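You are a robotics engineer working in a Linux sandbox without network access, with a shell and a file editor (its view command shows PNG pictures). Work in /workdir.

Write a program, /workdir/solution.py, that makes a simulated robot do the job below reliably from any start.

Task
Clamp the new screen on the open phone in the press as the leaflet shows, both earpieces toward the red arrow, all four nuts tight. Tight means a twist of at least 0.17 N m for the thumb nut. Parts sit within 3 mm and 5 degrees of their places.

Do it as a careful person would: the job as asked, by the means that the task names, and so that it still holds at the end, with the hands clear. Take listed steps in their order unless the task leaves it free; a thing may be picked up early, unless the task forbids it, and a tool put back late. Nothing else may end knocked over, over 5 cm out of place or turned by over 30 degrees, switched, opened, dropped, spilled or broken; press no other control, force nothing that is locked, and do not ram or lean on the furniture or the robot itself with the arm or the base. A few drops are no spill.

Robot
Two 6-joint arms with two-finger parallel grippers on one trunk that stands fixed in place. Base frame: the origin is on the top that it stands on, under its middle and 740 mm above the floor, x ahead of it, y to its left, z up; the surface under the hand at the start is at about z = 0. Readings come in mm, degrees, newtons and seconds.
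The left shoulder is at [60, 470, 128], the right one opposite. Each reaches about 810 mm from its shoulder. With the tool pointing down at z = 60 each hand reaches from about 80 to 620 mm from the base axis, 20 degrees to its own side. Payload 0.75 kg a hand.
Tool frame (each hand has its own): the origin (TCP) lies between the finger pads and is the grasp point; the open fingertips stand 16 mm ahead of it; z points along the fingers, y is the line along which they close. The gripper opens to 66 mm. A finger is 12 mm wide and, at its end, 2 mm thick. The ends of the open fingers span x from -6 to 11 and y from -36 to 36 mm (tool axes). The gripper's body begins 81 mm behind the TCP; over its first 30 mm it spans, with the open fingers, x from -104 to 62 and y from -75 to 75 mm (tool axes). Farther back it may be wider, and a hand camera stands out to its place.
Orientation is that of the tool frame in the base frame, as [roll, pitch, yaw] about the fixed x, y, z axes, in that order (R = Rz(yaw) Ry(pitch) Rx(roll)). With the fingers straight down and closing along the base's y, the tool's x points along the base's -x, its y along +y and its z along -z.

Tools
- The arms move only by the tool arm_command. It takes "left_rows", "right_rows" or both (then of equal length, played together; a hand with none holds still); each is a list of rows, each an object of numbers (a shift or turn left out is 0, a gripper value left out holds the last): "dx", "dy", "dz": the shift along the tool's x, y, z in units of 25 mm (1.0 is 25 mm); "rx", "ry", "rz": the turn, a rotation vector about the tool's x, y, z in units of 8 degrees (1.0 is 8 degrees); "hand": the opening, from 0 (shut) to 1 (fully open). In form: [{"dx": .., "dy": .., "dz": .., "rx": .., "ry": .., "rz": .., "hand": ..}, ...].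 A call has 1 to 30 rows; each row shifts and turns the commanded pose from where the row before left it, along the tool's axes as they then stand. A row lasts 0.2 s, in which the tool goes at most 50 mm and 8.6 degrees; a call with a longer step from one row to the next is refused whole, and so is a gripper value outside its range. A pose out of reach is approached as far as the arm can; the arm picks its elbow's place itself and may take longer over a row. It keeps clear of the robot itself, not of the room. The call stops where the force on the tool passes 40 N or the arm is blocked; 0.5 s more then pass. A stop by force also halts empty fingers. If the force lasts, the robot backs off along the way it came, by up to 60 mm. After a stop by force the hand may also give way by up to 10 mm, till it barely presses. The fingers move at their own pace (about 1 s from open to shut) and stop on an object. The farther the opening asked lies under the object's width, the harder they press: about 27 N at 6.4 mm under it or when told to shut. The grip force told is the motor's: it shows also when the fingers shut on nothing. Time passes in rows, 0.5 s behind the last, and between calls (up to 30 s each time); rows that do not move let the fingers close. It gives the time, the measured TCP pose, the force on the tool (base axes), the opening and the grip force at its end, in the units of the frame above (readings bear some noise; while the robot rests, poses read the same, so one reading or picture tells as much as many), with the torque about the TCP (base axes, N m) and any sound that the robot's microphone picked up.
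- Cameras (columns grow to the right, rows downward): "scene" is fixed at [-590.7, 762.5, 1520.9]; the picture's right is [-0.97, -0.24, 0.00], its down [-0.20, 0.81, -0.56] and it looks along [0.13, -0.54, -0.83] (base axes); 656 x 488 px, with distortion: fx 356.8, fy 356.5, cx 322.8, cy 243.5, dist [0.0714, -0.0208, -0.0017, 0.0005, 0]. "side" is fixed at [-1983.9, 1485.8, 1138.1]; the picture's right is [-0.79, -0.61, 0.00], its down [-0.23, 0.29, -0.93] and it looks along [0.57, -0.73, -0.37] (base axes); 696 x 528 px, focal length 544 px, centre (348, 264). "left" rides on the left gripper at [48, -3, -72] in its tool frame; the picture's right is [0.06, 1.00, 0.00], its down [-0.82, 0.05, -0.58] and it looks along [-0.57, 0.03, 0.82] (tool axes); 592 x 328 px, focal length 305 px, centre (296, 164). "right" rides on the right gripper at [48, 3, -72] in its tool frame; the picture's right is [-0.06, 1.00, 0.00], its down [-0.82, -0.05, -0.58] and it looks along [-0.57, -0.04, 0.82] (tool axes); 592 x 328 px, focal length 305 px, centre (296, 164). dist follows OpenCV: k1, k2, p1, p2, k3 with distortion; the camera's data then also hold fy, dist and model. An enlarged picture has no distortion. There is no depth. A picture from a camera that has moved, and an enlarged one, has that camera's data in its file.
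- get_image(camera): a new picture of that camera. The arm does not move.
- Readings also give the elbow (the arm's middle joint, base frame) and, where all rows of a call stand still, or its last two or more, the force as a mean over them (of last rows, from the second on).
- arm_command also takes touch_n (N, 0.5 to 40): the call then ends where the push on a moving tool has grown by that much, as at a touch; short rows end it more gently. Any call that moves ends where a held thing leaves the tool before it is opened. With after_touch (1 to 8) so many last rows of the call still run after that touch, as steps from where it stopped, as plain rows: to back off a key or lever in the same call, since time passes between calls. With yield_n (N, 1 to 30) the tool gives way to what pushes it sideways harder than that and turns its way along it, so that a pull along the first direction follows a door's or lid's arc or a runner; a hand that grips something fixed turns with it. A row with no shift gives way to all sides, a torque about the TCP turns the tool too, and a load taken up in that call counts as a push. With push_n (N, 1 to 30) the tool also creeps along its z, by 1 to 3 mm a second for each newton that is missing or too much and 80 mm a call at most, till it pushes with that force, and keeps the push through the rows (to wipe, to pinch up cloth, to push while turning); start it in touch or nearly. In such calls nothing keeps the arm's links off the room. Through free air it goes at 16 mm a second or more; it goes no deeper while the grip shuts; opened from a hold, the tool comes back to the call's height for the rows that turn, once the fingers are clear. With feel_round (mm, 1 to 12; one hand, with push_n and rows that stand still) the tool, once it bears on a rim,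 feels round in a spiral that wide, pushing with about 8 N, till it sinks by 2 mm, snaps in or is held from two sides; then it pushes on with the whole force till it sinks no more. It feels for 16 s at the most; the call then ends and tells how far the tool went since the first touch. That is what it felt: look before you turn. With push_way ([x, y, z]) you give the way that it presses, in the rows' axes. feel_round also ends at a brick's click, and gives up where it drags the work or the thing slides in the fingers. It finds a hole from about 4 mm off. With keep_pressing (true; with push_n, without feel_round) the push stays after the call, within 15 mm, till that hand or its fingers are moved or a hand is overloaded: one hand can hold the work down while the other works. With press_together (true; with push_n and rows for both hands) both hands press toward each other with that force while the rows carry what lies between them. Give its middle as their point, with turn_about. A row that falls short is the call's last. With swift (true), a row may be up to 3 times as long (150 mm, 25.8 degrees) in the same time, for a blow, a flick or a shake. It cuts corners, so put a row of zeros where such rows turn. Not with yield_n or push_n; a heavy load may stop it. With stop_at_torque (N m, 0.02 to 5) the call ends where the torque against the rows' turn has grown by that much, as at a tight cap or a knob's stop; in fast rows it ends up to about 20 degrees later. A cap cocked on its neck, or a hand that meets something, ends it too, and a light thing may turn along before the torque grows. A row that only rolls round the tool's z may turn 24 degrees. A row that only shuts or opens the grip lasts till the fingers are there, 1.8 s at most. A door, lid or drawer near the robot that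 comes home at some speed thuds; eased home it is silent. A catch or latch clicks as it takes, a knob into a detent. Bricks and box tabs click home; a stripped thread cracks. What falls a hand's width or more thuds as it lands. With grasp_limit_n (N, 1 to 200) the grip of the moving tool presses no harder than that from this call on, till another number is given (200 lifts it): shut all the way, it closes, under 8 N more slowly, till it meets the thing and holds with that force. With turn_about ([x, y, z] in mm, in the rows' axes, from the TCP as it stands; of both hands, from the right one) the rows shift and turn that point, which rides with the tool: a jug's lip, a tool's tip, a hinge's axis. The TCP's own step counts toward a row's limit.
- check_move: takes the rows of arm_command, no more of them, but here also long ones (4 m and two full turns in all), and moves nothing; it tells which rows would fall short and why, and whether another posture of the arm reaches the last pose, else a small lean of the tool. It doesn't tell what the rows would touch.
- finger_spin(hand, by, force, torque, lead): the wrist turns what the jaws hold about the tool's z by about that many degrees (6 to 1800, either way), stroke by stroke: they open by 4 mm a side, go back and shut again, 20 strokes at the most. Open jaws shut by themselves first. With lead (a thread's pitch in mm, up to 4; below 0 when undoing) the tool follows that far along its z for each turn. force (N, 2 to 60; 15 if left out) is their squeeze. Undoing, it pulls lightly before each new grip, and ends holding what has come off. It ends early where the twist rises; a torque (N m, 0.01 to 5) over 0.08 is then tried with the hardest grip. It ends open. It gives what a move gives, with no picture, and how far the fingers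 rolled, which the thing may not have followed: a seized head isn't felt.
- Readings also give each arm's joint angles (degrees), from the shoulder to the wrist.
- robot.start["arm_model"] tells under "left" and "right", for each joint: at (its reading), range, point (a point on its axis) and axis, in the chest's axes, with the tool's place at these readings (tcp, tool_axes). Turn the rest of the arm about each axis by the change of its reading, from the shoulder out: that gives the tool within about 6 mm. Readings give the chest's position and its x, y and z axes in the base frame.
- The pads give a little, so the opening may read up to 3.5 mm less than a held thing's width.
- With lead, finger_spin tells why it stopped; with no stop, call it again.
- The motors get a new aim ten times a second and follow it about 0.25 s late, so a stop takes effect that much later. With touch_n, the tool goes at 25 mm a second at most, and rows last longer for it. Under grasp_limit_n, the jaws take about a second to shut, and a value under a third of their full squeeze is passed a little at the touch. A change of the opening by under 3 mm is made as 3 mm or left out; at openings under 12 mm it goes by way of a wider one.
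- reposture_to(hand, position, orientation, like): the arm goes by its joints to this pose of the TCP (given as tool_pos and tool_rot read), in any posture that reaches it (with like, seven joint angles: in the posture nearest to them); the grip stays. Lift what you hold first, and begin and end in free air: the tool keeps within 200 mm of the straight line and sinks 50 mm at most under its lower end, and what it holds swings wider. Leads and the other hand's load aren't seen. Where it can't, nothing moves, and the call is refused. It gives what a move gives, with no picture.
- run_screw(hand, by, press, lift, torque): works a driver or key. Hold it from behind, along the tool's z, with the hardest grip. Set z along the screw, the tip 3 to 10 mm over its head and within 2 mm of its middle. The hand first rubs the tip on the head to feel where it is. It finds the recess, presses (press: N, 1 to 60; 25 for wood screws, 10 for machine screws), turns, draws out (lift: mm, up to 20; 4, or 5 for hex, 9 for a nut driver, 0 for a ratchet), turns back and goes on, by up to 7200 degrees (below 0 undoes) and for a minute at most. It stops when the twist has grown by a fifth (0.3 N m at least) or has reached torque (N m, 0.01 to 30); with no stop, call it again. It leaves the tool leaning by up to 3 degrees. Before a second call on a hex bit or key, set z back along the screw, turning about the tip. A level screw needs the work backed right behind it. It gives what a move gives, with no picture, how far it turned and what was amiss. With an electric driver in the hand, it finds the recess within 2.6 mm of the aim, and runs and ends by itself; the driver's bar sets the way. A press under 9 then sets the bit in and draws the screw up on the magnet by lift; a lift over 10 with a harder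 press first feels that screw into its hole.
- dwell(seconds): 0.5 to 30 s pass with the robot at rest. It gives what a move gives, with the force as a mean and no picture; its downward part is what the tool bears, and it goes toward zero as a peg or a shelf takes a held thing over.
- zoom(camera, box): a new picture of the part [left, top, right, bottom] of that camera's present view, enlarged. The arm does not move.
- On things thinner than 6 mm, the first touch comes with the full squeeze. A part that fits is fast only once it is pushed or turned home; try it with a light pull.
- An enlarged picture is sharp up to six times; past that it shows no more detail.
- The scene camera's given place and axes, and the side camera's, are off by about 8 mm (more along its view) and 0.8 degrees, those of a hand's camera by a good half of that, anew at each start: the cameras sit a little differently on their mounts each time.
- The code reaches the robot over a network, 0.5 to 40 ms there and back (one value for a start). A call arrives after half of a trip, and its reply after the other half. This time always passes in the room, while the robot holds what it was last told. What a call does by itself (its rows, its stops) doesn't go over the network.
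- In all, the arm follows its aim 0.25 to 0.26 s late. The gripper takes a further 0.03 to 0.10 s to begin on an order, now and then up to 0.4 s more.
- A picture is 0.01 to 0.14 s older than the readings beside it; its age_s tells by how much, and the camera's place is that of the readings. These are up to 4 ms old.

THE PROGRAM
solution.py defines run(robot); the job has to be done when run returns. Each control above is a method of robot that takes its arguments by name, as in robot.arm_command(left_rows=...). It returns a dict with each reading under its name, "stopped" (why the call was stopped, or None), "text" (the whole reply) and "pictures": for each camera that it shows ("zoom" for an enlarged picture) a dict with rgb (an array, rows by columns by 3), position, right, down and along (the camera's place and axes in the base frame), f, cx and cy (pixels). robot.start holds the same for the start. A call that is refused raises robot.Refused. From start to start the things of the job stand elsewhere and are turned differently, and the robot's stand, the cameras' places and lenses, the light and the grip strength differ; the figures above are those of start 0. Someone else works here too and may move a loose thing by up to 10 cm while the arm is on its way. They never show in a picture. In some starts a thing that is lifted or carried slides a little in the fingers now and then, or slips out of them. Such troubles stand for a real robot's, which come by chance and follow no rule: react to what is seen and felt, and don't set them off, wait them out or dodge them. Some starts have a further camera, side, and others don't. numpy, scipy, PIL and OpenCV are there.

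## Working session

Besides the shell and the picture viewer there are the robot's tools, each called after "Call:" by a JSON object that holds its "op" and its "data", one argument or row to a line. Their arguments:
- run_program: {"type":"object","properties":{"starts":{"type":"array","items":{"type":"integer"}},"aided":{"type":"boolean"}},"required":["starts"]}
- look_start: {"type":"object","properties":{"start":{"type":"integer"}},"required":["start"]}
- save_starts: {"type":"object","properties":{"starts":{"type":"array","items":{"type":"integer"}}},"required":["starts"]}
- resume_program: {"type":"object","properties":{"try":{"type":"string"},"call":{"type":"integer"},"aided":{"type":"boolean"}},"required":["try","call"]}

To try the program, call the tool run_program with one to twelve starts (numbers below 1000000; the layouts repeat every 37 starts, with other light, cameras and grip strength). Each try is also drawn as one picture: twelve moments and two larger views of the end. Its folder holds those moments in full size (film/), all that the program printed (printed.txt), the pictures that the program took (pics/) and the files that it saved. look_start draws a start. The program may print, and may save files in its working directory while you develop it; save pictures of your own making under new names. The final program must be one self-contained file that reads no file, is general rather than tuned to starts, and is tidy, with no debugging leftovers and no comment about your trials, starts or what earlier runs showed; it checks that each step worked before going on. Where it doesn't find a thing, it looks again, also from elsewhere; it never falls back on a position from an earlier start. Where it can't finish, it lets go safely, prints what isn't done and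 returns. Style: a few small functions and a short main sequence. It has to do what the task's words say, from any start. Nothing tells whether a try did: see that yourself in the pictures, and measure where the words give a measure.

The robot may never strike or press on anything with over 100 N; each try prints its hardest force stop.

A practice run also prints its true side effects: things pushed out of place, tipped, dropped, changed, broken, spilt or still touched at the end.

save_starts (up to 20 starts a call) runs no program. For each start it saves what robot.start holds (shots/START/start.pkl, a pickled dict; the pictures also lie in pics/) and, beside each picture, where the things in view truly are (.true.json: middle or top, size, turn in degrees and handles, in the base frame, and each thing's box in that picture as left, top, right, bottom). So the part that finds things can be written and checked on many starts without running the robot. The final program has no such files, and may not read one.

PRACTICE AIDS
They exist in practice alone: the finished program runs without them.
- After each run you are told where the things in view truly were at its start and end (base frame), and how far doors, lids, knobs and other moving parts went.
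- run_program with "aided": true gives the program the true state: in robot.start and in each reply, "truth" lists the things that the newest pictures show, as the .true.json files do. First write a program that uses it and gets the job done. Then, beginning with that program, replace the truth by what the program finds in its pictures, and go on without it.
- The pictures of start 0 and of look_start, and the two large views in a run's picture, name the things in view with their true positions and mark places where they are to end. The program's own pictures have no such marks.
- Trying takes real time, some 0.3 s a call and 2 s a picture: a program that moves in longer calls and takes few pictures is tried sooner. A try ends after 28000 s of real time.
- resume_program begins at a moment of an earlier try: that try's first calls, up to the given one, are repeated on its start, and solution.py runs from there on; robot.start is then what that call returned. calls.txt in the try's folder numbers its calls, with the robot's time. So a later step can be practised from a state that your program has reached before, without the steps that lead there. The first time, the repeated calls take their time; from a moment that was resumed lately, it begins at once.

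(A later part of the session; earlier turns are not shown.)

```bash
cd /workdir/dev; cat src/10_geometry.py src/11_debug.py src/15_shapes.py src/16_parts.py
```

```text
"""Clamp a new screen on an open phone in the screen press.

Units are mm and degrees; a pose is a 4 x 4 matrix.  The pose of a thing is
that of the middle of its top face, with x along its length and z up.
"""
import collections
import contextlib
import functools
import itertools
import re

import cv2
import numpy as np
from scipy.ndimage import gaussian_filter1d
from scipy.optimize import least_squares
from scipy.spatial.transform import Rotation

inv = np.linalg.inv
norm = np.linalg.norm


class Trouble(Exception):
    """A step did not work out."""


# ---------------------------------------------------------------- geometry

def pose(xyz=(0, 0, 0), turn=(0, 0, 0)):
    """The pose with this position and this rotation vector."""
    result = np.eye(4)
    result[:3, :3] = cv2.Rodrigues(np.radians(np.asarray(turn, float)))[0]
    result[:3, 3] = xyz
    return result


def flat(x=0, y=0, z=0, yaw=0):
    return pose((x, y, z), (0, 0, yaw))


def twist(frame):
    """Position and rotation vector of a pose, as six numbers."""
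    return np.r_[frame[:3, 3], Rotation.from_matrix(frame[:3, :3]).as_rotvec(degrees=True)]


def apply(frame, points):
    return points @ frame[:3, :3].T + frame[:3, 3]


def raised(frame, height):
    return flat(z=height) @ frame


def yaw_of(frame):
    return np.degrees(np.arctan2(frame[1, 0], frame[0, 0]))


def lean_of(frame):
    return np.degrees(np.arccos(np.clip(frame[2, 2], -1, 1)))


def apart(a, b):
    """Horizontal distance between two poses."""
    return norm(a[:2, 3] - b[:2, 3])


def on_axis(axis, frame):
    """A pose, set straight and centred on the z axis of another."""
    local = inv(axis) @ frame
    return axis @ flat(z=local[2, 3], yaw=yaw_of(local))


def unit(vectors):
    return vectors / (norm(vectors, axis=-1, keepdims=True) + 1e-12)


def about(axis, degrees):
    """Rotation matrices about one coordinate axis, for any array of angles."""
    angle = np.radians(degrees)
    i, j = (axis + 1) % 3, (axis + 2) % 3
    result = np.zeros(np.shape(angle) + (3, 3))
    result[..., axis, axis] = 1
    result[..., i, i] = result[..., j, j] = np.cos(angle)
    result[..., j, i] = np.sin(angle)
    result[..., i, j] = -np.sin(angle)
    return result


class Linkage:
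    """Forward and inverse kinematics of one arm; both take arrays of cases."""

    def __init__(self, model, chest):
        shoulder, elbow, wrist = np.array(model['point'])[[1, 3, 5]]
        rise = elbow - shoulder
        self.shoulder = shoulder + chest
        self.upper, self.fore, self.hand = norm(rise), norm(wrist - elbow), norm(model['tcp'] - wrist)
        ahead = rise[:2] @ unit((wrist - shoulder)[:2])
        self.crank = np.degrees(np.arctan2(ahead, rise[2])) - model['at'][1]
        self.limits = np.delete(model['range'], 2, 0).T

    def forward(self, q):
        waist = about(2, q[..., 0])
        upper = waist @ about(1, q[..., 1] + self.crank)
        fore = waist @ about(1, q[..., 1] + q[..., 2] - 90)
        tool = fore @ about(0, q[..., 3]) @ about(1, q[..., 4]) @ about(0, q[..., 5]) @ about(1, 90)
        result = np.zeros(q.shape[:-1] + (4, 4))
        result[..., :3, :3], result[..., 3, 3] = tool, 1
        result[..., :3, 3] = (self.shoulder + self.upper * upper[..., 2]
                              + self.fore * fore[..., 0] + self.hand * tool[..., 2])
        return result

    def inverse(self, tool):
        x, y, z = np.moveaxis(tool[..., :3, 3] - self.hand * tool[..., :3, 2] - self.shoulder, -1, 0)
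        cosine = (x * x + y * y + z * z - self.upper ** 2 - self.fore ** 2) / (2 * self.upper * self.fore)
        bend = np.arccos(np.clip(cosine, -1, 1))
        slope = (np.arctan2(np.hypot(x, y), z)
                 - np.arctan2(self.fore * np.sin(bend), self.upper + self.fore * np.cos(bend)))
        waist = np.arctan2(y, x)
        fore = about(2, np.degrees(waist)) @ about(1, np.degrees(slope + bend) - 90)
        m = fore.swapaxes(-1, -2) @ tool[..., :3, :3] @ about(1, -90)
        q = np.stack([waist, slope, bend, np.arctan2(m[..., 1, 0], -m[..., 2, 0]),
                      np.arccos(np.clip(m[..., 0, 0], -1, 1)), np.arctan2(m[..., 0, 1], m[..., 0, 2])], -1)
        return np.degrees(q) + [0, -self.crank, self.crank, 0, 0, 0]


import pickle, time
_OUT = []
def log(*a):
    if not _OUT: _OUT.append(open('out.txt', 'w')); np.set_printoptions(precision=2, suppress=True, linewidth=220)
    print(*a, file=_OUT[0], flush=True)
def tail(reply): return ' | '.join(l for l in reply['text'].split('\n') if not l.startswith(('left_', 'right_', 'chest', 'clock')))[:500]
DATA = []
def pack(v): return dict(side=v.arm.side, q=v.q, opening=v.opening, rgb=v.rgb.round().astype(np.uint8), f=v.f, cx=v.centre[0], cy=v.centre[1])
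KEEP = {}
def names(things): return [(o.kind.name, o.kind.size, o.kind.radius, o.pose) for o in things]

def odd(arm, reply):
    lines = [l for l in reply['text'].split('\n') if l.strip() and not l.startswith(('left_', 'right_', 'chest', 'clock')) and 'joints allow' not in l]
    if lines and not reply['stopped']: log('TEXT', ' | '.join(lines)[:200], reply['clock'])
    force = norm(reply[arm.side + '_contact_force'])
    if force > 30: log('FORCE %.0f' % force, arm.q.round(), reply['clock'])


# ---------------------------------------------------------------- what the things look like
# A shape takes the eye's place in the thing's frame and gives the edges that show from there:
# rows of point, tangent, outward direction and colour step from inside to outside (zero: any).

GAMMA, FAINTEST_EDGE, EDGE_NOISE, SEARCH_REACH = 2.4, 2.5, .8, 60
ANY, DARK = np.zeros(3), np.ones(3) / 3
RED, GREEN, BLUE, YELLOW = np.array([[-1, .5, .5], [.5, -1, .5], [.7, 0, -.7], [-.5, -.5, 1]])
WOOD = np.array([-.7, 0, .7])
UP = np.array([0, 0, 1.])

PRESS_TOP, STUD_HEIGHT, PIN_HEIGHT, PIN_DEPTH = 18, 52.4, 32, 12
HOLES = [(y, x) for y in (66.8, -66.8) for x in (14.5, -14.5)]
STUDS = [(y, x) for y in (38.3, -38.3) for x in (32.8, -32.8)]
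SCREWS = [(y, x) for y in (90, -90) for x in (50, -50)]
ARROW = np.array([[80, -16, 1.5], [96, 0, 1.5], [80, 16, 1.5]])
FINGER_HULL = np.array([[x, y, z] for z, xs, ys in ((17, (-7, 9), (-.5, 3)), (-45, (-36, 28), (-1, 22)))
                        for x in xs for y in ys], float)


def edges(points, tangents, outward, tint):
    return np.hstack(np.broadcast_arrays(points, tangents, outward, tint))


def line(a, b, count, outward=None, tint=ANY):
    a, b = np.array(a, float), np.array(b, float)
    points = a + (np.arange(count)[:, None] + 1) / (count + 1) * (b - a)
    return edges(points, unit(b - a), np.cross(unit(b - a), UP) if outward is None else outward, tint)


def arc(centre, radius, count, tint=ANY, start=0, sweep=360):
    turns = about(2, start + (np.arange(count) + .5) / count * sweep)
    return edges(centre + radius * turns[:, :, 0], turns[:, :, 1], turns[:, :, 0], tint)


def oblong(length, width, radius, pitch, tint=ANY):
    """A rectangle with round corners."""
    parts = []
    for quarter, (a, b) in enumerate([(length / 2, width / 2), (width / 2, length / 2)] * 2):
        turn = about(2, 90 * quarter)
        parts += [line(turn @ [a, radius - b, 0], turn @ [a, b - radius, 0], int(2 * (b - radius) / pitch), tint=tint),
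                  arc(turn @ [a - radius, b - radius, 0], radius, int(radius / pitch + 1), tint, 90 * quarter, 90)]
    return np.vstack(parts)


def facing(rim, eye):
    """Which edges of a top face have their side wall turned to the eye."""
    return ((eye - rim[:, :3]) * rim[:, 6:9]).sum(1) > 0


def lowered(rim, depth):
    return rim - np.eye(12)[2] * depth


PRESS_RIM = oblong(200, 120, 6.5, 4, DARK)
PRESS_MARKS = np.vstack([arc((*at, 0), 5.6, 14, DARK) for at in HOLES]
                        + [arc((*at, 1.1), 2.7, 8, -DARK) for at in SCREWS]
                        + [line(ARROW[i - 1], ARROW[i], 8, tint=RED) for i in range(3)])


def press_shape(eye):
    return np.vstack([PRESS_RIM[~facing(PRESS_RIM, eye)], PRESS_MARKS])


def finger_shape(opening):
    one = np.vstack([line((17.1, 12.2, -20), (9.7, -.4, 14), 14, [1, 0, 0], DARK),
                     line((7.5, 0, 16.4), (-1.8, 0, 16.4), 10, [0, -1, 0], DARK),
                     line((-1.8, 0, 16.4), (-9.8, 0, -30), 20, [0, -1, 0], DARK)]) + np.eye(12)[1] * opening / 2
    both = np.vstack([one, one * np.r_[[1, -1, 1] * 3, 1, 1, 1]])
    return lambda eye: both


def prism(rim, height):
    """The outline of a convex prism under a rim."""
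    up = np.eye(12)[8]
    return lambda eye: np.vstack([rim[facing(rim, eye) != (eye[2] > 0)] + up,
                                  lowered(rim[facing(rim, eye) != (eye[2] < -height)], height) - up])


def flanks(eye, radius, top, bottom, count, tint):
    """The two lines along which a cylinder's wall turns out of sight."""
    angle = np.degrees(np.arctan2(eye[1], eye[0]) + np.arccos(min(radius / norm(eye[:2]), 1)) * np.array([1, -1]))
    return np.vstack([line(radius * out + top * UP, radius * out + bottom * UP, count, out, tint)
                      for out in about(2, angle)[:, :, 0]])


def placed(shape, frame):
    """A shape as it stands in another frame."""
    def there(eye):
        points, tangents, outward, tints = np.split(shape(apply(inv(frame), eye)), 4, 1)
        return edges(apply(frame, points), tangents @ frame[:3, :3].T, outward @ frame[:3, :3].T, tints)
    return there


def patch(left, right, near, far, tint, pitch=4):
    """A rectangle printed on a top face."""
    return oblong(right - left, far - near, .5, pitch, tint) + np.r_[(left + right) / 2, (near + far) / 2, np.zeros(10)]


def face(*parts):
    """A shape that looks the same from everywhere above it."""
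    rows = np.vstack(parts)
    return lambda eye: rows


def slab_shape(tint, width=57.4, marks=()):
    return face(oblong(121.5, width, 7, 3, tint), *marks)


PHONE_MARKS = [lowered(mark, -.2) for mark in (patch(-43.6, 22.9, -22.5, 8.3, -DARK), patch(48.7, 53.9, -10.2, 10.2, -DARK, 2),
                                               patch(-57.4, 57.4, -25.7, 25.7, DARK))]
SCREEN_MARKS = [patch(-54.5, 44.1, -25.5, 25.5, DARK, 3), patch(49.8, 53.4, -10.3, 10.3, DARK, 2)]
BAR_TOP = face(oblong(89.6, 17.6, 2, 2, YELLOW), *[arc((x, 0, 0), 4, 14, DARK) for x in (32.8, -32.8)])
NUT_CORNERS = 12.54 * about(2, np.arange(12) * 30)[:, :, 0]
NUT_HEAD_HEIGHT = 10.4
NUT_HEAD = prism(np.vstack([line(NUT_CORNERS[i - 1], NUT_CORNERS[i], 4, tint=DARK) for i in range(12)]), NUT_HEAD_HEIGHT)
NUT_BORE, NUT_COLLAR = arc((0, 0, 0), 3.33, 16), arc((0, 0, -14), 7, 24)
PIN_FLAT = arc((0, 0, 0), 3.62, 16)


def nut_shape(eye):
    parts = [NUT_HEAD(eye)]
    slope = (eye[2] + 7) / norm(eye)
    if slope > .3:
        parts.append(NUT_BORE)
    if slope < -.3:
        parts += [NUT_COLLAR, lowered(NUT_BORE, 14)]
    if abs(slope) < .6:
        parts.append(flanks(eye, 12.3, 0, -NUT_HEAD_HEIGHT, 6, DARK))
    if abs(slope) <= .3:
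        parts += [NUT_COLLAR[facing(NUT_COLLAR, eye) != (slope < 0)], flanks(eye, 7, -11.5, -14, 2, ANY)]
    return np.vstack(parts)


def pin_shape(length):
    """A pin that shows this far down from its top."""
    body = prism(arc((0, 0, 0), 5, 24), length - 2.2)
    return lambda eye: np.vstack([lowered(body(eye + 2.2 * UP), 2.2), PIN_FLAT,
                                  flanks(eye, 5, -2.2, -length, 14, ANY)])


LEAFLET_FOOT = face(line((-210, 0, 0), (210, 0, 0), 28, tint=-DARK),
                    line((210, 0, 0), (210, 30, 0), 12, tint=-DARK), line((-210, 30, 0), (-210, 0, 0), 12, tint=-DARK))
```

```bash
cd /workdir/dev; cat src/20_edges.py src/30_arm.py
```

```text
# ---------------------------------------------------------------- fitting shapes to pictures

class View:
    """A picture of a hand camera, with the readings that it was taken at."""

    def __init__(self, arm, picture, scale=1):
        self.arm, self.q, self.opening, scale = arm, arm.q, arm.opening, min(scale, 1)
        self.rgb = cv2.resize(picture['rgb'].astype(np.float32), None, fx=scale, fy=scale, interpolation=cv2.INTER_AREA)
        self.f, self.centre = scale * picture['f'], scale * np.array([picture['cx'], picture['cy']])
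        self.blockers = []  # things that may stand in front of what is looked for
        self.size = np.array(self.rgb.shape[1::-1])
        self.place()

    def place(self):
        """Set the camera's pose by the arm's present calibration, and mask the fingers."""
        self.tool = self.arm.tool_at(self.q)
        self.pose = self.tool @ self.arm.mount
        self.free = np.ones(self.rgb.shape[:2], np.uint8)
        for side in (1, -1):
            self.hide(apply(self.tool, (FINGER_HULL + [0, self.opening / 2, 0]) * [1, side, 1]))

    def hide(self, points):
        """Mask the convex body that these points span."""
        hull = cv2.convexHull(self.project(points).round().astype(np.int32))
        cv2.fillConvexPoly(self.free, hull, 0)
        cv2.polylines(self.free, [hull], True, 0, 5)

    def project(self, points):
        local = (points - self.pose[:3, 3]) @ self.pose[:3, :3]
        return local[..., :2] / np.maximum(local[..., 2:], 5) * self.f + self.centre

    def shows(self, pixels):
        at = np.clip(pixels, 3, self.size - 4)
        return (at == pixels).all(-1) & (self.free[at[..., 1].astype(int), at[..., 0].astype(int)] > 0)


def sample(image, pixels):
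    grid = (pixels - .5).astype(np.float32)
    return cv2.remap(image, grid[..., 0], grid[..., 1], cv2.INTER_LINEAR, borderMode=cv2.BORDER_REPLICATE)


def outline_in(view, shape, frame):
    """Where a shape's edges should show: points, pixels, outward normals and colour steps."""
    points, tangents, outward, tints = np.split(shape(apply(inv(frame), view.pose[:3, 3])), 4, 1)
    pixels, ahead, outside = (view.project(apply(frame, points + .1 * d)) for d in (0, tangents, outward))
    normals = unit(ahead - pixels)[:, ::-1] * [1, -1]
    normals *= np.sign(((outside - pixels) * normals).sum(1, keepdims=True))
    seen = view.shows(pixels)
    if view.blockers:
        places = apply(frame, points)
        rays = places + np.arange(2, 70, 2.5)[:, None, None] * unit(view.pose[:3, 3] - places)
        seen &= np.min([thing.distance(rays) for thing in view.blockers], axis=(0, 1)) > .8
    return points[seen], pixels[seen], normals[seen], tints[seen]


def edge_strength(view, pixels, normals, tints, reach):
    """Colour profiles across the expected edges, and how well each step in them matches."""
    steps = np.arange(-reach, reach + .01, .5)
    across = pixels[:, None] + steps[:, None] * normals[:, None]
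    along = normals[:, None, ::-1] * [1, -1]
    profile = sum(sample(view.rgb, across + k * along) for k in (-1.2, 0, 1.2)) / 3
    slope = gaussian_filter1d(profile, 1.6, axis=1, order=1, mode='nearest') * 2
    signed = (slope * tints[:, None]).sum(2)
    strength = np.where(tints.any(1, keepdims=True), signed, norm(slope, axis=2) / 1.7)
    return steps, profile, slope, strength / np.sqrt(profile.mean(2) / 100 + .2)


def find_edges(view, pixels, normals, tints, reach):
    """For each expected edge: how far along its normal it lies, and whether one was found."""
    steps, profile, slope, strength = edge_strength(view, pixels, normals, tints, reach + 2)
    peaks = (strength >= np.roll(strength, 1, 1)) & (strength >= np.roll(strength, -1, 1))
    best = (np.sqrt(np.maximum(strength, 0)) * peaks * np.exp(-(steps / reach) ** 2)).argmax(1)
    each = np.arange(len(best))
    light = ((profile / 255) ** GAMMA * slope[each, best][:, None]).sum(2)  # blur is even only in linear light
    rise = gaussian_filter1d(light, 1.6, axis=1, order=1, mode='nearest')
    top = np.where(abs(np.arange(len(steps)) - best[:, None]) <= 2, rise, -np.inf).argmax(1).clip(1, len(steps) - 2)
    a, b, c = (rise[each, top + k] for k in (-1, 0, 1))
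    shift = steps[top] + .5 * np.clip(.5 * (a - c) / np.minimum(a - 2 * b + c, -1e-9), -1, 1)
    return shift, strength[each, best] > FAINTEST_EDGE


def pixel_slopes(view, frame, points, pixels, normals):
    """How far each edge moves in the picture per mm or degree that its shape moves."""
    nudged = [view.project(apply(frame @ pose(d[:3], d[3:]), points)) for d in np.eye(6) * .01]
    return ((np.array(nudged) - pixels) * normals).sum(2).T * 100


class Fit:
    """A shape's pose fitted to its edges in some views.

    doubt is the spread of the guess along and about the shape's own axes;
    match is the share of the edges that were found where they belong, worst that share in the poorest view.
    """

    def __init__(self, shape, guess, views, doubt, reaches=(6, 4, 2.5, 2), search=True):
        self.shape, self.views, self.pose, self.match, self.worst, self.count = shape, views, guess, 0, 0, 0
        self.information = prior = np.diag(1 / np.asarray(doubt, float) ** 2)
        if search:
            self.search(np.asarray(doubt))
        for reach in reaches:
            parts = [self.equations(view, reach) for view in views]
            rows = np.vstack(parts)
            if len(rows) < 12:
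                return
            slopes, shifts, found = rows[:, :6], rows[:, 6], rows[:, 7]
            moved, step = twist(inv(guess) @ self.pose), np.zeros(6)
            for width in reach * np.array([.7, .5, .35, .25, .2]):
                weights = found / (1 + ((shifts - slopes @ step) / width) ** 2) ** 2 / (EDGE_NOISE * reach / 2) ** 2
                self.information = slopes.T @ (slopes * weights[:, None]) + prior
                step = np.linalg.solve(self.information, slopes.T @ (weights * shifts) - prior @ moved)
            self.pose = self.pose @ pose(step[:3], step[3:])
        hits = [part[:, 7] * (abs(part[:, 6] - part[:, :6] @ step) < .9) for part in parts if len(part)]
        self.count, self.worst = sum(map(np.sum, hits)), min(map(np.mean, hits))
        self.match = self.count / len(rows)

    def equations(self, view, reach):
        points, pixels, normals, tints = outline_in(view, self.shape, self.pose)
        if not len(points):
            return np.zeros((0, 8))
        return np.c_[(pixel_slopes(view, self.pose, points, pixels, normals), *find_edges(view, pixels, normals, tints, reach))]

    def search(self, doubt):
        """Move to where the shape lies on the strongest edges, out of ever closer clouds of poses."""
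        slopes, strengths = [], []
        for view in self.views:
            points, pixels, normals, tints = outline_in(view, self.shape, self.pose)
            if len(points):
                slopes.append(pixel_slopes(view, self.pose, points, pixels, normals))
                strengths.append(edge_strength(view, pixels, normals, tints, SEARCH_REACH)[3])
        if not slopes:
            return
        slopes, strengths = np.vstack(slopes), np.clip(np.vstack(strengths), 0, 3 * FAINTEST_EDGE)
        cloud = np.random.default_rng(0).normal(size=(6000, 6)) * doubt
        moves = np.vstack([np.zeros(6), cloud])
        for blur, closer in ((5, .3), (3, .1), (2, .04), (1.5, 0)):
            at = np.clip(2 * (moves @ slopes.T + SEARCH_REACH) + .5, 0, 4 * SEARCH_REACH).astype(int)
            score = gaussian_filter1d(strengths, blur, axis=1)[np.arange(len(slopes)), at].mean(1)
            best = moves[np.argsort(.04 * ((moves / doubt) ** 2).sum(1) - score)[:30]]
            moves = np.vstack([best, np.repeat(best, 80, 0) + closer * cloud[:80 * len(best)]])
        self.pose = self.pose @ pose(best[0, :3], best[0, 3:])

    @property
    def merit(self):
        """The match, less where it rests on few edges."""
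        return self.match * self.count / (self.count + 6)


# ---------------------------------------------------------------- moving an arm

DOWN = pose(turn=(0, 180, 0))
FULL_OPENING = 66
TRAVEL_ELBOW, WORK_ELBOW = 45, 35  # least bends: in a straighter arm, the joints' friction reads as a collision
DESCENT = np.array([1, 1, 1, 1, -1, 1])  # the side from which each joint runs up to an exact pose
RUN_UP = DESCENT * [.45, .6, .6, .6, .6, .8]
FINEST_SCALE = 4.5  # pixels per mm


def tool_pose(readings, side):
    turn = Rotation.from_euler('xyz', readings[side + '_tool_rot'], degrees=True)
    return pose(readings[side + '_tool_pos'], turn.as_rotvec(degrees=True))


def camera_pose(picture):
    turn = Rotation.from_matrix(np.transpose([picture['right'], picture['down'], picture['along']]))
    return pose(picture['position'], turn.as_rotvec(degrees=True))


def rows_through(frames):
    steps = [twist(inv(a) @ b) / [25, 25, 25, 8, 8, 8] for a, b in zip(frames, frames[1:])]
    return [dict(zip(('dx', 'dy', 'dz', 'rx', 'ry', 'rz'), step.tolist())) for step in steps]


class Arm:
    """One arm.  Poses are true ones; q (measured) and aim (commanded) are the motors' angles."""

    def __init__(self, robot, side):
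        start = robot.start
        self.robot, self.side = robot, side
        self.links = Linkage(start['arm_model'][side], np.array(start['chest position']))
        self.stated_mount = inv(tool_pose(start, side)) @ camera_pose(start['pictures'][side])
        self.mount, self.offsets, self.base = self.stated_mount, np.zeros(6), np.eye(4)
        self.read(start)
        self.aim = self.q
        self.bias = np.zeros(6)  # what the aim needs on top of sag and friction, as learned on the way
        self.shift = np.zeros(3)  # what the aim needs to bring a flat part between the pins, likewise
        self.verdicts = {}
        self.load = self.hold = None  # the thing in the hand, and its pose in the tool's frame

    def read(self, reply):
        self.reply = reply
        self.q = self.links.inverse(tool_pose(reply, self.side))
        self.opening = reply[self.side + '_opening']

    def heed(self, reply):
        """Take in the reply to a move; False if the move was cut short."""
        self.read(reply)
        if reply['stopped']:
            self.aim = self.q
            log('STOP', reply['stopped'][:90], self.tool[:3, 3], self.q.round(), reply['clock'])
            if self.load and 'left the tool' in reply['stopped']:
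                raise Trouble('the %s slipped out of the fingers' % self.load.kind.name)
        odd(self, reply)
        return not reply['stopped'] and 'short' not in reply['text']

    def tool_at(self, q):
        return self.base @ self.links.forward(q + self.offsets)

    def joints_for(self, tool):
        return self.links.inverse(inv(self.base) @ tool) - self.offsets

    @property
    def tool(self):
        return self.tool_at(self.q)

    def reaches(self, tool, elbow=TRAVEL_ELBOW):
        q = self.joints_for(tool)
        low, high = self.links.limits
        straight = np.minimum(q[..., 2], q[..., 2] + self.offsets[2]) < elbow
        past_trunk = (tool[..., 0, 3] < 125) & (tool[..., 1, 3] * np.sign(self.links.shoulder[1]) < -30)
        return ((q > low + 8) & (q < high - 8)).all(-1) & (q[..., 4] > 15) & (abs(q[..., 3]) < 80) & ~straight & ~past_trunk

    def keeps_clear(self, tool):
        """Whether the robot lets the hand come down to a pose, with some room to its own base."""
        inward = (self.links.shoulder - tool[:3, 3]) * [1, 1, 0]
        key = tuple((twist(tool) / 6).round())
        if norm(inward) < 230 and key not in self.verdicts:
            goal = pose(4 * unit(inward)) @ tool
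            aims = np.vstack([np.linspace(self.aim, self.joints_for(raised(goal, 40)), 5), self.joints_for(goal)])
            reply = self.robot.check_move(**{self.side + '_rows': rows_through(self.links.forward(aims))})
            self.verdicts[key] = not re.search(r'short: row (\d, )*[45]', reply['text'])
        return self.verdicts.get(key, True)

    def aim_for(self, q, way):
        """The aim that brings the joints to q against their sag and friction, going this way."""
        lever = (2 * self.links.upper * np.sin(np.radians(q[1] + self.links.crank))
                 + 1.3 * self.links.fore * np.sin(np.radians(q[1] + q[2])))
        sag = np.array([0, -.1 - .00175 * lever, -.28, 0, -.1, .1])
        play = np.array([.14, .62 + .00085 * abs(lever), .5, .17, .22, .25])
        return q + sag + way * play

    def jump(self, aim):
        """Set the aim outright.  Over a short way this lands more exactly than rows do."""
        goal = self.links.forward(aim)
        turn = Rotation.from_matrix(goal[:3, :3]).as_euler('xyz', degrees=True)
        try:
            reply = self.robot.reposture_to(hand=self.side, position=goal[:3, 3].tolist(), orientation=turn.tolist(),
                                            like=list(self.reply[self.side + '_joint angles']))
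        except self.robot.Refused as e:
            log('JUMP REFUSED', e)
            reply = self.robot.arm_command(**{self.side + '_rows': self.rows([aim])[:30]})
        self.aim = aim
        self.heed(reply)

    def sync(self):
        """Stay, and make the aim known again after a call that moved it."""
        self.aim = self.q
        self.jump(self.aim_for(self.q, 0))

    def rows(self, aims):
        """The rows that lead through these aims."""
        fine = [self.aim]
        for aim in aims:
            step = twist(inv(self.links.forward(fine[-1])) @ self.links.forward(aim))
            fine += list(np.linspace(fine[-1], aim, 2 + int(max(norm(step[:3]) / 46, norm(step[3:]) / 8.2)))[1:])
        self.aim = fine[-1]
        return rows_through(self.links.forward(np.array(fine)))

    def play(self, rows, **limits):
        """False if the robot stopped on the way."""
        for first in range(0, len(rows), 30):
            if not self.heed(self.robot.arm_command(**{self.side + '_rows': rows[first:first + 30]}, **limits)):
                if not self.reply['stopped']: log('SHORT', tail(self.reply))
                self.sync()
                return False
        return True

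    def roll(self, degrees, **limits):
        """Turn the last joint alone; False if the robot stopped on the way."""
        count = 1 + int(abs(degrees) / 23.9)
        self.aim = self.aim + degrees * np.eye(6)[5]
        return self.play([dict(rz=float(degrees) / count / 8)] * count, **limits)

    def follow(self, path, opening=None):
        """Take the joints through a list of angles; False if the robot stopped on the way."""
        aims, before, way = [], self.q, np.zeros(6)
        for q in path:
            way = np.where(abs(q - before) > .04, np.sign(q - before), way)
            aims.append(self.aim_for(q, way))
            before = q
        rows = self.rows(aims)
        if opening is not None:
            rows[0]['hand'] = min(opening / FULL_OPENING, 1)
        return self.play(rows)

    def rest(self):
        """Let the arm come to rest where it is, with no joint on the point of slipping."""
        self.follow([self.q])

    def set_fingers(self, opening):
        self.rest()
        self.play([dict(hand=min(opening / FULL_OPENING, 1))])

    def leaned(self, tool, elbow=TRAVEL_ELBOW):
        """The pose, leaned outward as far as the arm needs to reach it."""
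        axis = np.cross(unit((tool[:3, 3] - self.links.shoulder) * [1, 1, 0]), UP)
        options = np.array([pose(turn=axis * lean) @ tool for lean in range(31)])
        options[:, :3, 3] = tool[:3, 3]
        return options[self.reaches(options, elbow).argmax()]

    def course(self, start, goal, pace=40):
        """The joints' angles from pose to pose, by pace mm a row, never lower than the straight way."""
        first, last = self.joints_for(start), self.joints_for(goal)
        count = 1 + int(max(norm(goal[:3, 3] - start[:3, 3]) / pace, abs(last - first).max() / 16))
        frames = self.tool_at(np.linspace(first, last, count + 1)[1:])
        line = np.linspace(start[:3, 3], goal[:3, 3], count + 1)[1:]
        if apart(start, goal) < 80:
            frames[:, :3, 3] = line
        else:
            frames[:, 2, 3] = np.maximum(frames[:, 2, 3], line[:, 2])
        return list(self.joints_for(frames))

    def glide(self, goal, pace=40, opening=None):
        return self.follow(self.course(self.tool, goal, pace), opening)

    def rise(self, height, pace=3):
        return self.glide(raised(self.tool, height), pace)

    def step(self, tool):
        """Make one exact move down to a pose; returns how far each joint is from there."""
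        q = self.joints_for(tool)
        way = np.sign(q - self.q) * (abs(q - self.q) > .05)
        self.jump(self.aim_for(q, way) + self.bias * (way == DESCENT))
        self.read(self.robot.dwell(seconds=.5))
        return q - self.q

    def learn(self, lag):
        self.bias = np.clip(self.bias + lag, -.7, .7)

    def hover(self, goal, within, point=np.zeros(3)):
        """Come down on a pose in free air, until a point of the tool meets its place."""
        for attempt in range(7):
            self.jump(self.aim_for(self.joints_for(goal) - RUN_UP, -DESCENT))
            lag = self.step(goal)
            miss = apply(goal, point) - apply(self.tool, point)
            log('   hover', miss, 'lag', lag, 'bias', self.bias)
            if norm(miss[:2]) < within * (1 + attempt / 5) and abs(miss[2]) < 1.2:
                return
            self.learn(lag * (.5 if attempt else .9))
        if norm(miss[:2]) > 3 or abs(miss[2]) > 7:
            raise Trouble('the %s hand does not get to its place' % self.side)

    def sink(self, goal, stride=7):
        """Go straight down to a pose in steps; False if something is in the way."""
        height = self.tool[2, 3] - goal[2, 3]
        for left in np.linspace(height, 0, 2 + int(abs(height) / stride))[1:]:
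            lag = self.step(raised(goal, left))
            short = self.tool[2, 3] - goal[2, 3] - left
            log('   sink', round(left, 1), (raised(goal, left) - self.tool)[:3, 3], self.reply[self.side + '_contact_force'])
            if short > 5:
                return False
            if short < 2.2:
                self.learn(lag * [0, .3, .3, 0, .3, 0])
        if short > 2.2:
            self.step(raised(goal, -2.5))
        return self.tool[2, 3] - goal[2, 3] < 2.2

    def picture(self):
        self.rest()
        return View(self, self.robot.get_image(camera=self.side)['pictures'][self.side])

    def close_up(self, points):
        """An enlarged picture that shows these points."""
        self.rest()
        whole = View(self, self.robot.start['pictures'][self.side])
        pixels = np.clip(whole.project(points), 0, whole.size)
        half = whole.size / 2 * np.clip((np.ptp(pixels, axis=0) / whole.size).max(), 1 / 4, 1)
        middle = np.clip((pixels.min(0) + pixels.max(0)) / 2, half, whole.size - half)
        box = [int(round(edge)) for edge in np.r_[middle - half, middle + half]]
        picture = self.robot.zoom(camera=self.side, box=box)['pictures']['zoom']
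        return View(self, picture, FINEST_SCALE * norm(points.mean(0) - whole.pose[:3, 3]) / picture['f'])
```

```bash
cd /workdir/dev; cat src/40_calibrate.py src/50_world.py src/70_handling.py
```

```text
# ---------------------------------------------------------------- calibration

def sight(shape, guess, view, doubt):
    """A shape's pose as one view's camera sees it, and the weights for errors against that."""
    rough = Fit(shape, guess, [view], doubt, (9, 6, 4))
    fit = Fit(shape, rough.pose, [view], np.array(doubt) * 3, (4, 2.5, 2), search=False)
    spread = inv(fit.information) + np.diag([.15, .15, .15, .04, .04, .04]) ** 2
    return fit, (view, inv(view.pose) @ fit.pose, np.linalg.cholesky(inv(spread)).T)


def sight_press(view, press):
    """The sighting of the press in a view, or None."""
    fit, sighting = sight(press_shape, press, view, (12, 12, 6, 2.5, 2.5, 3))
    return sighting if fit.match > .75 and fit.count > 70 else None


def sight_fingers(views):
    """The sighting of the open fingers, which stand still while the rest blurs in the views' mean."""
    first = views[0]
    light = np.mean([(view.rgb / 255) ** GAMMA for view in views], 0)
    mean = View(first.arm, dict(rgb=light ** (1 / GAMMA) * 255, f=first.f, cx=first.centre[0], cy=first.centre[1]))
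    mean.free[:] = 1
    fit, sighting = sight(finger_shape(np.mean([view.opening for view in views])), mean.tool, mean, (6, 6, 6, .35, .35, .35))
    return sighting if fit.match > .7 else None


def calibrate(press, sightings, fingers):
    """Fit the arms' joint offsets and camera mounts to their sightings; returns the press's pose."""
    arms = list(sightings)
    doubt = np.r_[30, 30, 10, [1.2, 1.2, 1.2, 4, 4, 4, 5, 5, 5, .5, .5, .5, 1, 1, 1, .5, .5] * len(arms)]

    def adopt(x):
        for arm, part in zip(arms, x[3:].reshape(-1, 17)):
            arm.offsets, arm.mount = part[:6], pose(part[6:9], part[9:12]) @ arm.stated_mount
            arm.base = pose(arm.links.shoulder + part[12:15], (*part[15:], 0)) @ pose(-arm.links.shoulder)
        return flat(*press[:2, 3] + x[:2], PRESS_TOP, yaw_of(press) + x[2])

    def errors(x):
        at, result = adopt(x), [x / doubt]
        for arm in arms:
            views, seen, weights = zip(*sightings[arm])
            misses = inv(arm.tool_at(np.array([view.q for view in views])) @ arm.mount @ np.array(seen)) @ at
            misses = np.c_[misses[:, :3, 3], Rotation.from_matrix(misses[:, :3, :3]).as_rotvec(degrees=True)]
            result.append((np.array(weights) @ misses[..., None]).ravel())
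            if fingers.get(arm):
                result.append(fingers[arm][2] @ twist(inv(arm.mount @ fingers[arm][1])))
        return np.concatenate(result)

    best = least_squares(errors, np.zeros(len(doubt)), x_scale=doubt)
    best = least_squares(errors, best.x, x_scale=doubt, loss='soft_l1', f_scale=2)
    log('calibration', best.x, 'cost', best.cost, len(best.fun))
    return adopt(best.x)


def vantage(arm, point, yaw, pitch, roll, distance):
    """The tool's pose with a point at a distance from the camera, in the free middle of its picture."""
    tool = flat(yaw=yaw) @ DOWN @ pose(turn=(roll, pitch, 0))
    return pose(point - apply(tool @ arm.mount, distance * unit(np.array([0, -.2, 1])))) @ tool


def bearing(arm, point):
    x, y = point[:2] - arm.links.shoulder[:2]
    return np.degrees(np.arctan2(y, x))


def calibration_poses(arm, press, count=9):
    """Poses that look at the press, as unlike each other as the arm can reach."""
    point = press[:3, 3]
    cases = np.array(list(itertools.product(range(-120, 121, 20), (-20, 0, 20), (-18, 0, 18), (175, 230))))
    poses = np.array([vantage(arm, point, bearing(arm, point) + yaw, *rest) for yaw, *rest in cases])
    x, y, z = poses[:, :3, 3].T
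    good = arm.reaches(poses) & arm.reaches(raised(poses, 15)) & (z > 105) & (x < point[0] + 90) & (x > 165)
    cases, poses = cases[good] / [40, 20, 18, 70], poses[good]
    chosen = [norm(cases - [0, 0, 0, 2.5], axis=1).argmin()]
    while len(chosen) < count:
        chosen.append(norm(cases[:, None] - cases[chosen], axis=2).min(1).argmax())
    return poses[sorted(chosen)]


# ---------------------------------------------------------------- things and the room they take

class Kind:
    """A kind of thing: its size, its looks, and how it is gripped."""

    def __init__(self, name, size, radius, shape=None, turns=(0, 180), hold=0, bite=0, count=1):
        self.name, self.size, self.radius, self.shape, self.count = name, np.array(size, float), radius, shape, count
        self.turns = np.array([flat(yaw=turn) for turn in turns])  # the turns that leave it the same
        self.hold, self.bite = hold, bite  # depth of the grip's middle, and how far the fingertips go past it

    def lying(self, roll=0, yaw=0):
        """The pose of one that is rolled over this far, with its middle at the origin."""
        return flat(yaw=yaw) @ pose(turn=(roll, 0, 0)) @ flat(z=self.size[2] / 2)


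ROUND = range(0, 360, 30)
PIN = Kind('guide pin', (10, 10, 44), 5, pin_shape(42), ROUND, 12, 10, 4)
BED = Kind('bed', (121.5, 57.4, 8), 7, slab_shape(RED), hold=3, bite=3.8)
PHONE = Kind('phone', (121.5, 57.4, 8), 7, slab_shape(BLUE, marks=PHONE_MARKS), [0], 3, 3.8)
SCREEN = Kind('screen', (121.5, 57.4, 2.6), 7, slab_shape(ANY, marks=SCREEN_MARKS), [0], 1.5, 3)
PAD = Kind('pad', (121.5, 57.4, 8), 7, slab_shape(GREEN), hold=3, bite=3.8)
PLATE = Kind('pressure plate', (121.5, 57.4, 8), 7, slab_shape(ANY), hold=3, bite=3.8)
BAR = Kind('clamp bar', (89.6, 17.6, 10), 2, BAR_TOP, hold=4, bite=4.5, count=2)
NUT = Kind('thumb nut', (25, 25, 14), 12.5, nut_shape, range(15, 360, 30), 4.5, 5.5, 4)
PARTS = [BED, PHONE, SCREEN, PAD, BAR, PLATE, NUT, PIN]
PRESS = Kind('press', (200, 120, PRESS_TOP), 6.5, press_shape, [0])
STUD = Kind('stud', (6, 6, STUD_HEIGHT), 3)
RACK = Kind('rack', (150, 80, 14), 4, face(oblong(150, 80, 4, 4, WOOD)))
TRAY = Kind('tray', (230, 220, 6), 4, face(oblong(230, 220, 4, 6, WOOD)))
LEAFLET = Kind('leaflet', (420, 328, 10), 0)
LEAFLET_SLOPE = pose(turn=(54, 0, 0)) @ flat(y=LEAFLET.size[1] / 2)  # from its foot to its middle
TRAY_RESTS = 14  # the parts lie on blocks of this height
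RACK_HOLES = [(x, y, 34) for y in (20, -20) for x in (57, 19, -19, -57)]
TABLE = Kind('table', (4000, 4000, 100), 0)


class Thing:
    def __init__(self, kind, frame):
        self.kind, self.pose, self.seated, self.handed_over = kind, frame, False, False

    def distance(self, points):
        """How far points are outside the thing (below zero: inside)."""
        half, radius = self.kind.size / 2, self.kind.radius
        beyond = abs(apply(inv(self.pose), points) + half * UP) - half + [radius, radius, 0]
        beside = norm(np.maximum(beyond[..., :2], 0), axis=-1) + np.minimum(beyond[..., :2].max(-1), 0) - radius
        return np.hypot(np.maximum(beside, 0), np.maximum(beyond[..., 2], 0)) + np.minimum(np.maximum(beside, beyond[..., 2]), 0)

    @property
    def middle(self):
        return apply(self.pose, -self.kind.size[2] / 2 * UP)

    def points(self, margin=0):
        """Points on and in the thing, grown by a margin."""
        half, radius = self.kind.size / 2, self.kind.radius
        points = lattice(-half - margin, half + margin, 9)
        corners = points[:, :2] - np.clip(points[:, :2], radius - half[:2], half[:2] - radius)
        points[:, :2] -= unit(corners) * np.maximum(norm(corners, axis=1, keepdims=True) - radius - margin, 0)
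        return apply(self.pose, points - half * UP)


def lattice(low, high, pitch):
    axes = [np.linspace(a, b, 2 + int((b - a) / pitch)) for a, b in zip(low, high)]
    return np.stack(np.meshgrid(*axes), -1).reshape(-1, 3)


def post(x, y, radius, height):
    return Thing(Kind('post', (2 * radius, 2 * radius, height), radius), flat(x, y, height))


TIP, PAD_MIDDLE = 16.4, 1.5
FINGER_SECTIONS = np.array([[-81, -40, 35, 42], [-45, -24, 28, 24], [-20, -9, 18, 13], [TIP, -5, 9, 2.5]])  # z, x, x, thickness
FINGER = np.vstack([lattice((back, 0, z), (front, thickness, z), 6 if z > -40 else 16) for z in np.r_[TIP:-40:-5, -45:-82:-12]
                    for back, front, thickness in [[np.interp(z, *FINGER_SECTIONS[:, [0, k]].T) for k in (1, 2, 3)]]])
HAND = np.vstack([lattice((-108, -79, -111), (66, 79, -77), 18), lattice((32, -20, -77), (66, 20, -54), 18),
                  lattice((-45, -45, -240), (45, 45, -130), 30)])


def hand_points(opening):
    finger = FINGER + [0, opening / 2, 0]
    return np.vstack([finger, finger * [1, -1, 1], HAND])


def clearance(points, obstacles):
    """The least distance of points from the obstacles, up to 20 mm."""
    middle = points.mean(0)
    near = norm(points - middle, axis=1).max() + 20
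    return min([thing.distance(points).min() for thing in obstacles if thing.distance(middle) < near] + [20])


# ---------------------------------------------------------------- taking things up and setting them down

PADS = flat(PAD_MIDDLE, 0, 10)  # a held thing pivots about this point of the tool
NUDGES = [(0, 0), (0, 0), (.8, 0), (-.8, 0), (0, .8), (0, -.8), (1.2, 1.2), (-1.2, -1.2)]


def refit(bench, thing, views, shift, tilt, others=()):
    """Correct a thing's pose by these views; False if they do not show it there.  others: further guesses."""
    doubt = (shift, shift, shift, tilt, tilt, 10 if thing.kind is NUT else tilt)
    fit = examine(bench, thing, [thing.pose, *others], views, doubt)
    log('  refit', thing.kind.name, twist(inv(thing.pose) @ fit.pose).round(1), 'z', fit.pose[2, 3].round(1), 'lean', round(lean_of(fit.pose)), round(fit.match, 2), round(fit.worst, 2), int(fit.count))
    DATA.append(('refit', thing.kind.name, thing.pose, fit.pose, doubt, [pack(view) for view in views], names(views[0].blockers), fit.merit))
    rivals = [other for other in bench.things if other is not thing]
    least = .37 if thing.kind is NUT and apart(fit.pose, bench.press) < 140 else .55  # little contrast against the press
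    if fit.merit > least and fit.worst > least - .13 and not overlaps(Thing(thing.kind, fit.pose), rivals, 4):
        thing.pose = fit.pose
    return thing.pose is fit.pose


def identify(bench, thing, view):
    """Find out just how a thing lies that is known only roughly; False if it is not there."""
    kind, middle = thing.kind, pose(thing.middle)
    if kind is not NUT:
        return refit(bench, thing, [view], 4, 3) or refit(bench, thing, [view], 6, 10)
    flipped = middle @ kind.lying(180)
    if refit(bench, thing, [view], 3.5, 3, [middle @ kind.lying(), flipped]) and thing_matches(thing, view):
        return True
    return refit(bench, thing, [view], 4, 12, [raised(middle, 4) @ kind.lying(roll, yaw)
                                               for roll in (30, 60, 90, 120, 150) for yaw in range(0, 360, 30)])


def thing_matches(thing, view):
    return Fit(thing.kind.shape, thing.pose, [view], [.1] * 6, [2], False).match > .78


def look_over(bench, arm, thing, tool):
    """Look closely at a thing and its neighbours, from near a pose of the tool; returns the view."""
    vantages = bench.vantages(arm, thing.middle)
    if not len(vantages):
        raise Trouble('the %s cannot be looked at' % thing.kind.name)
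    nearness = abs(arm.joints_for(vantages) - arm.joints_for(tool)) @ [1, 1, 1, 1, 1, .5]
    for vantage_point in vantages[np.argsort(nearness)[[0, min(5, len(vantages) - 1)]]]:
        view = view_from(bench, arm, vantage_point, thing)
        if identify(bench, thing, view):
            for other in bench.things:
                if other is not thing and not other.seated and other.kind is NUT and thing.distance(other.middle) < 35:
                    identify(bench, other, view)
            if thing.kind is NUT and 45 < lean_of(thing.pose) < 135:
                find_collar(bench, arm, thing, view, vantages)
            return view
    bench.ghosts.append(thing)
    raise Trouble('the %s is not where it was' % thing.kind.name)


def view_from(bench, arm, tool, thing):
    bench.travel(arm, tool, FULL_OPENING)
    return arm.close_up(thing.points(30))


def find_collar(bench, arm, nut, view, vantages):
    """Settle which end of a nut on its side has the collar, by looking at it from both ends."""
    sides = ((vantages @ arm.mount)[:, :3, 3] - nut.middle) @ nut.pose[:3, 2]
    views = [view_from(bench, arm, vantages[index], nut) for index in (sides.argmin(), sides.argmax())]
    refit(bench, nut, views + [view], 2, 4, [nut.pose @ pose((0, 0, -NUT_HEAD_HEIGHT), (180, 0, 0))])


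def check_grip(arm, kind):
    if not -4.5 < arm.opening - kind.size[1] < 2.5:
        raise Trouble('the fingers do not hold the %s' % kind.name)


def refit_hold(bench, arm, slide):
    """Correct where the load sits in the fingers, in which it may have slid that far; returns how far it has pivoted."""
    kind, shape = arm.load.kind, arm.load.kind.shape
    check_grip(arm, kind)
    if kind in (BED, PAD):
        shape = slab_shape(RED if kind is BED else GREEN, arm.opening + .4)
    held = Thing(kind, arm.tool @ arm.hold)
    view = arm.close_up(held.points(6))
    block([view], held, bench.obstacles(), 20)
    for wide in (1, 3):
        doubt = np.array([slide * wide, .6, 1.5 * wide, 1, 5 * wide, 8 if kind is NUT else 1.5])
        fit = Fit(placed(shape, inv(PADS) @ arm.hold), view.tool @ PADS, [view], doubt)
        change = inv(view.tool @ PADS) @ fit.pose
        log('  hold', twist(change).round(1), round(fit.match, 2), int(fit.count), 'opening', arm.opening)
        DATA.append(('hold', kind.name, held.pose, fit.pose @ inv(PADS) @ arm.hold, None, [pack(view)], names(view.blockers), fit.merit))
        if fit.match > .55 + .05 * wide and fit.count > 13:
            arm.hold = PADS @ change @ inv(PADS) @ arm.hold
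            return twist(change)[4]
    return 0


def pick_up(bench, thing, move, view):
    arm, kind = move.arm, thing.kind
    bench.travel(arm, arm.leaned(raised(thing.pose @ move.grip, 32)), move.opening)
    near = arm.close_up(thing.points(8))
    if not (refit(bench, thing, [view, near], 1.5, 1.5) or refit(bench, thing, [near], 1.5, 1)):
        raise Trouble('the %s is no longer where it was' % kind.name)
    tool = thing.pose @ move.grip
    arm.hover(raised(tool, min(thing.points()[:, 2].max() - apply(tool, TIP * UP)[2] + 4, 24)), .9)
    if not arm.sink(tool, 9):
        raise Trouble('the fingers do not get down beside the %s' % kind.name)
    arm.set_fingers(0)
    log('  shut', arm.opening, arm.tool[:3, 3] - tool[:3, 3], arm.reply[arm.side + '_finger_force'])
    check_grip(arm, kind)
    slip = twist(inv(arm.tool) @ tool) * [1, 0, 1, 0, 1, 0]
    arm.load, arm.hold = thing, pose(slip[:3], slip[3:]) @ inv(move.grip)
    arm.rise(15)


def lower_into(bench, arm, target, gates=()):
    """Bring the load down to its place.  gates: how high above that its underside enters something narrow."""
    kind, top, between_pins = arm.load.kind, max([*gates, 2]), len(gates) > 1
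    foot = -kind.size[2] * UP
    bench.travel(arm, arm.leaned(raised(target @ inv(arm.hold), top + 13)))
    for nudge in NUDGES:
        refit_hold(bench, arm, 2.5)
        goal = pose(arm.shift * between_pins + [*nudge, 0]) @ target @ inv(arm.hold)
        if not arm.reaches(goal, WORK_ELBOW - 8):
            break
        arm.hover(raised(goal, top + 3.5), .45 if gates else 1.5, apply(arm.hold, foot))
        for gate in gates:
            sunk, pivot = arm.sink(raised(goal, max(gate - 5, 0))), refit_hold(bench, arm, .8)
            log('  gate', gate, sunk, apply(inv(target) @ arm.tool @ arm.hold, foot) - foot, arm.shift)
            if not sunk or abs(pivot) > 3:
                break
        else:
            arm.sink(raised(goal, -2))
            if arm.tool[2, 3] < goal[2, 3] + 3.5 or not gates:
                return
        if between_pins and abs(pivot) > 3 and gate != top:
            arm.shift = arm.shift - np.sign(pivot) * .7 * unit(arm.tool[:3, 0] * [1, 1, 0])
        arm.rise(goal[2, 3] + top + 9 - arm.tool[2, 3])
    raise Trouble('the %s does not go into its place' % kind.name)


def set_down(bench, arm, target):
    """Bring the load down to where it can wait, which for an upright pin is a hole."""
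    lower_into(bench, arm, target, [PIN_DEPTH] if arm.load.kind is PIN and lean_of(target) < 15 else [])


def let_go(arm):
    """Open the fingers and draw the hand clear."""
    if arm.load:
        arm.load.pose, arm.load = arm.tool @ arm.hold, None
    arm.set_fingers(arm.opening + 10)
    arm.glide(arm.leaned(raised(arm.tool, 14), WORK_ELBOW), 3)
    arm.glide(arm.leaned(raised(arm.tool, 38)), 15, FULL_OPENING)


def put_aside(bench, thing, goal=None):
    """Move a thing to a free place, from where it is easy to take to its goal; False if it cannot be gripped."""
    if goal is None:
        goal = next((stud for stud in bench.studs if thing.kind is NUT and bench.vacant(stud)), bench.press)
    move = bench.plan_aside(thing, bench.arms, goal)
    if not move:
        return False
    log('ASIDE', thing.kind.name, move.arm.side, thing.middle.round(), round(lean_of(thing.pose)), move.arm.reply['clock'])
    view = look_over(bench, move.arm, thing, thing.pose @ move.grip)
    move = bench.plan_aside(thing, [move.arm], goal)
    if move and not riders(bench, thing):
        log('  grip', twist(move.grip @ DOWN).round(), move.opening, 'to', twist(move.target).round())
        pick_up(bench, thing, move, view)
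        set_down(bench, move.arm, move.target)
        let_go(move.arm)
    return True


def push_out(bench, thing):
    """Push a thing that the fingers cannot get round out into the open; False if they find no room for that."""
    arm = bench.nearest(thing.pose)
    push = bench.plan_push(thing, arm)
    if push:
        look_over(bench, arm, thing, push[0])
        push = bench.plan_push(thing, arm)
    if not push:
        return False
    tool, shift = push
    log('PUSH', thing.kind.name, thing.middle.round(), twist(tool @ DOWN).round(), shift.round(), arm.reply['clock'])
    bench.travel(arm, raised(tool, 32), 0)
    arm.hover(raised(tool, 16), 1.5)
    if arm.sink(tool, 9):
        arm.glide(pose(shift) @ tool, 4)
    let_go(arm)
    take_stock(bench, look_around(bench))
    return True


def neighbours(bench, thing, within):
    """The loose things near a thing, nearest first."""
    gaps = {other: thing.distance(other.points()).min() for other in bench.things
            if other is not thing and not other.seated}
    return sorted((other for other in gaps if gaps[other] < within), key=gaps.get)


def riders(bench, thing):
    """The things that lie on a thing or lean on it."""
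    return [other for other in neighbours(bench, thing, 3.5) if apply(inv(thing.pose), other.middle)[2] > 1 and other.middle[2] > thing.middle[2] + 3]
```

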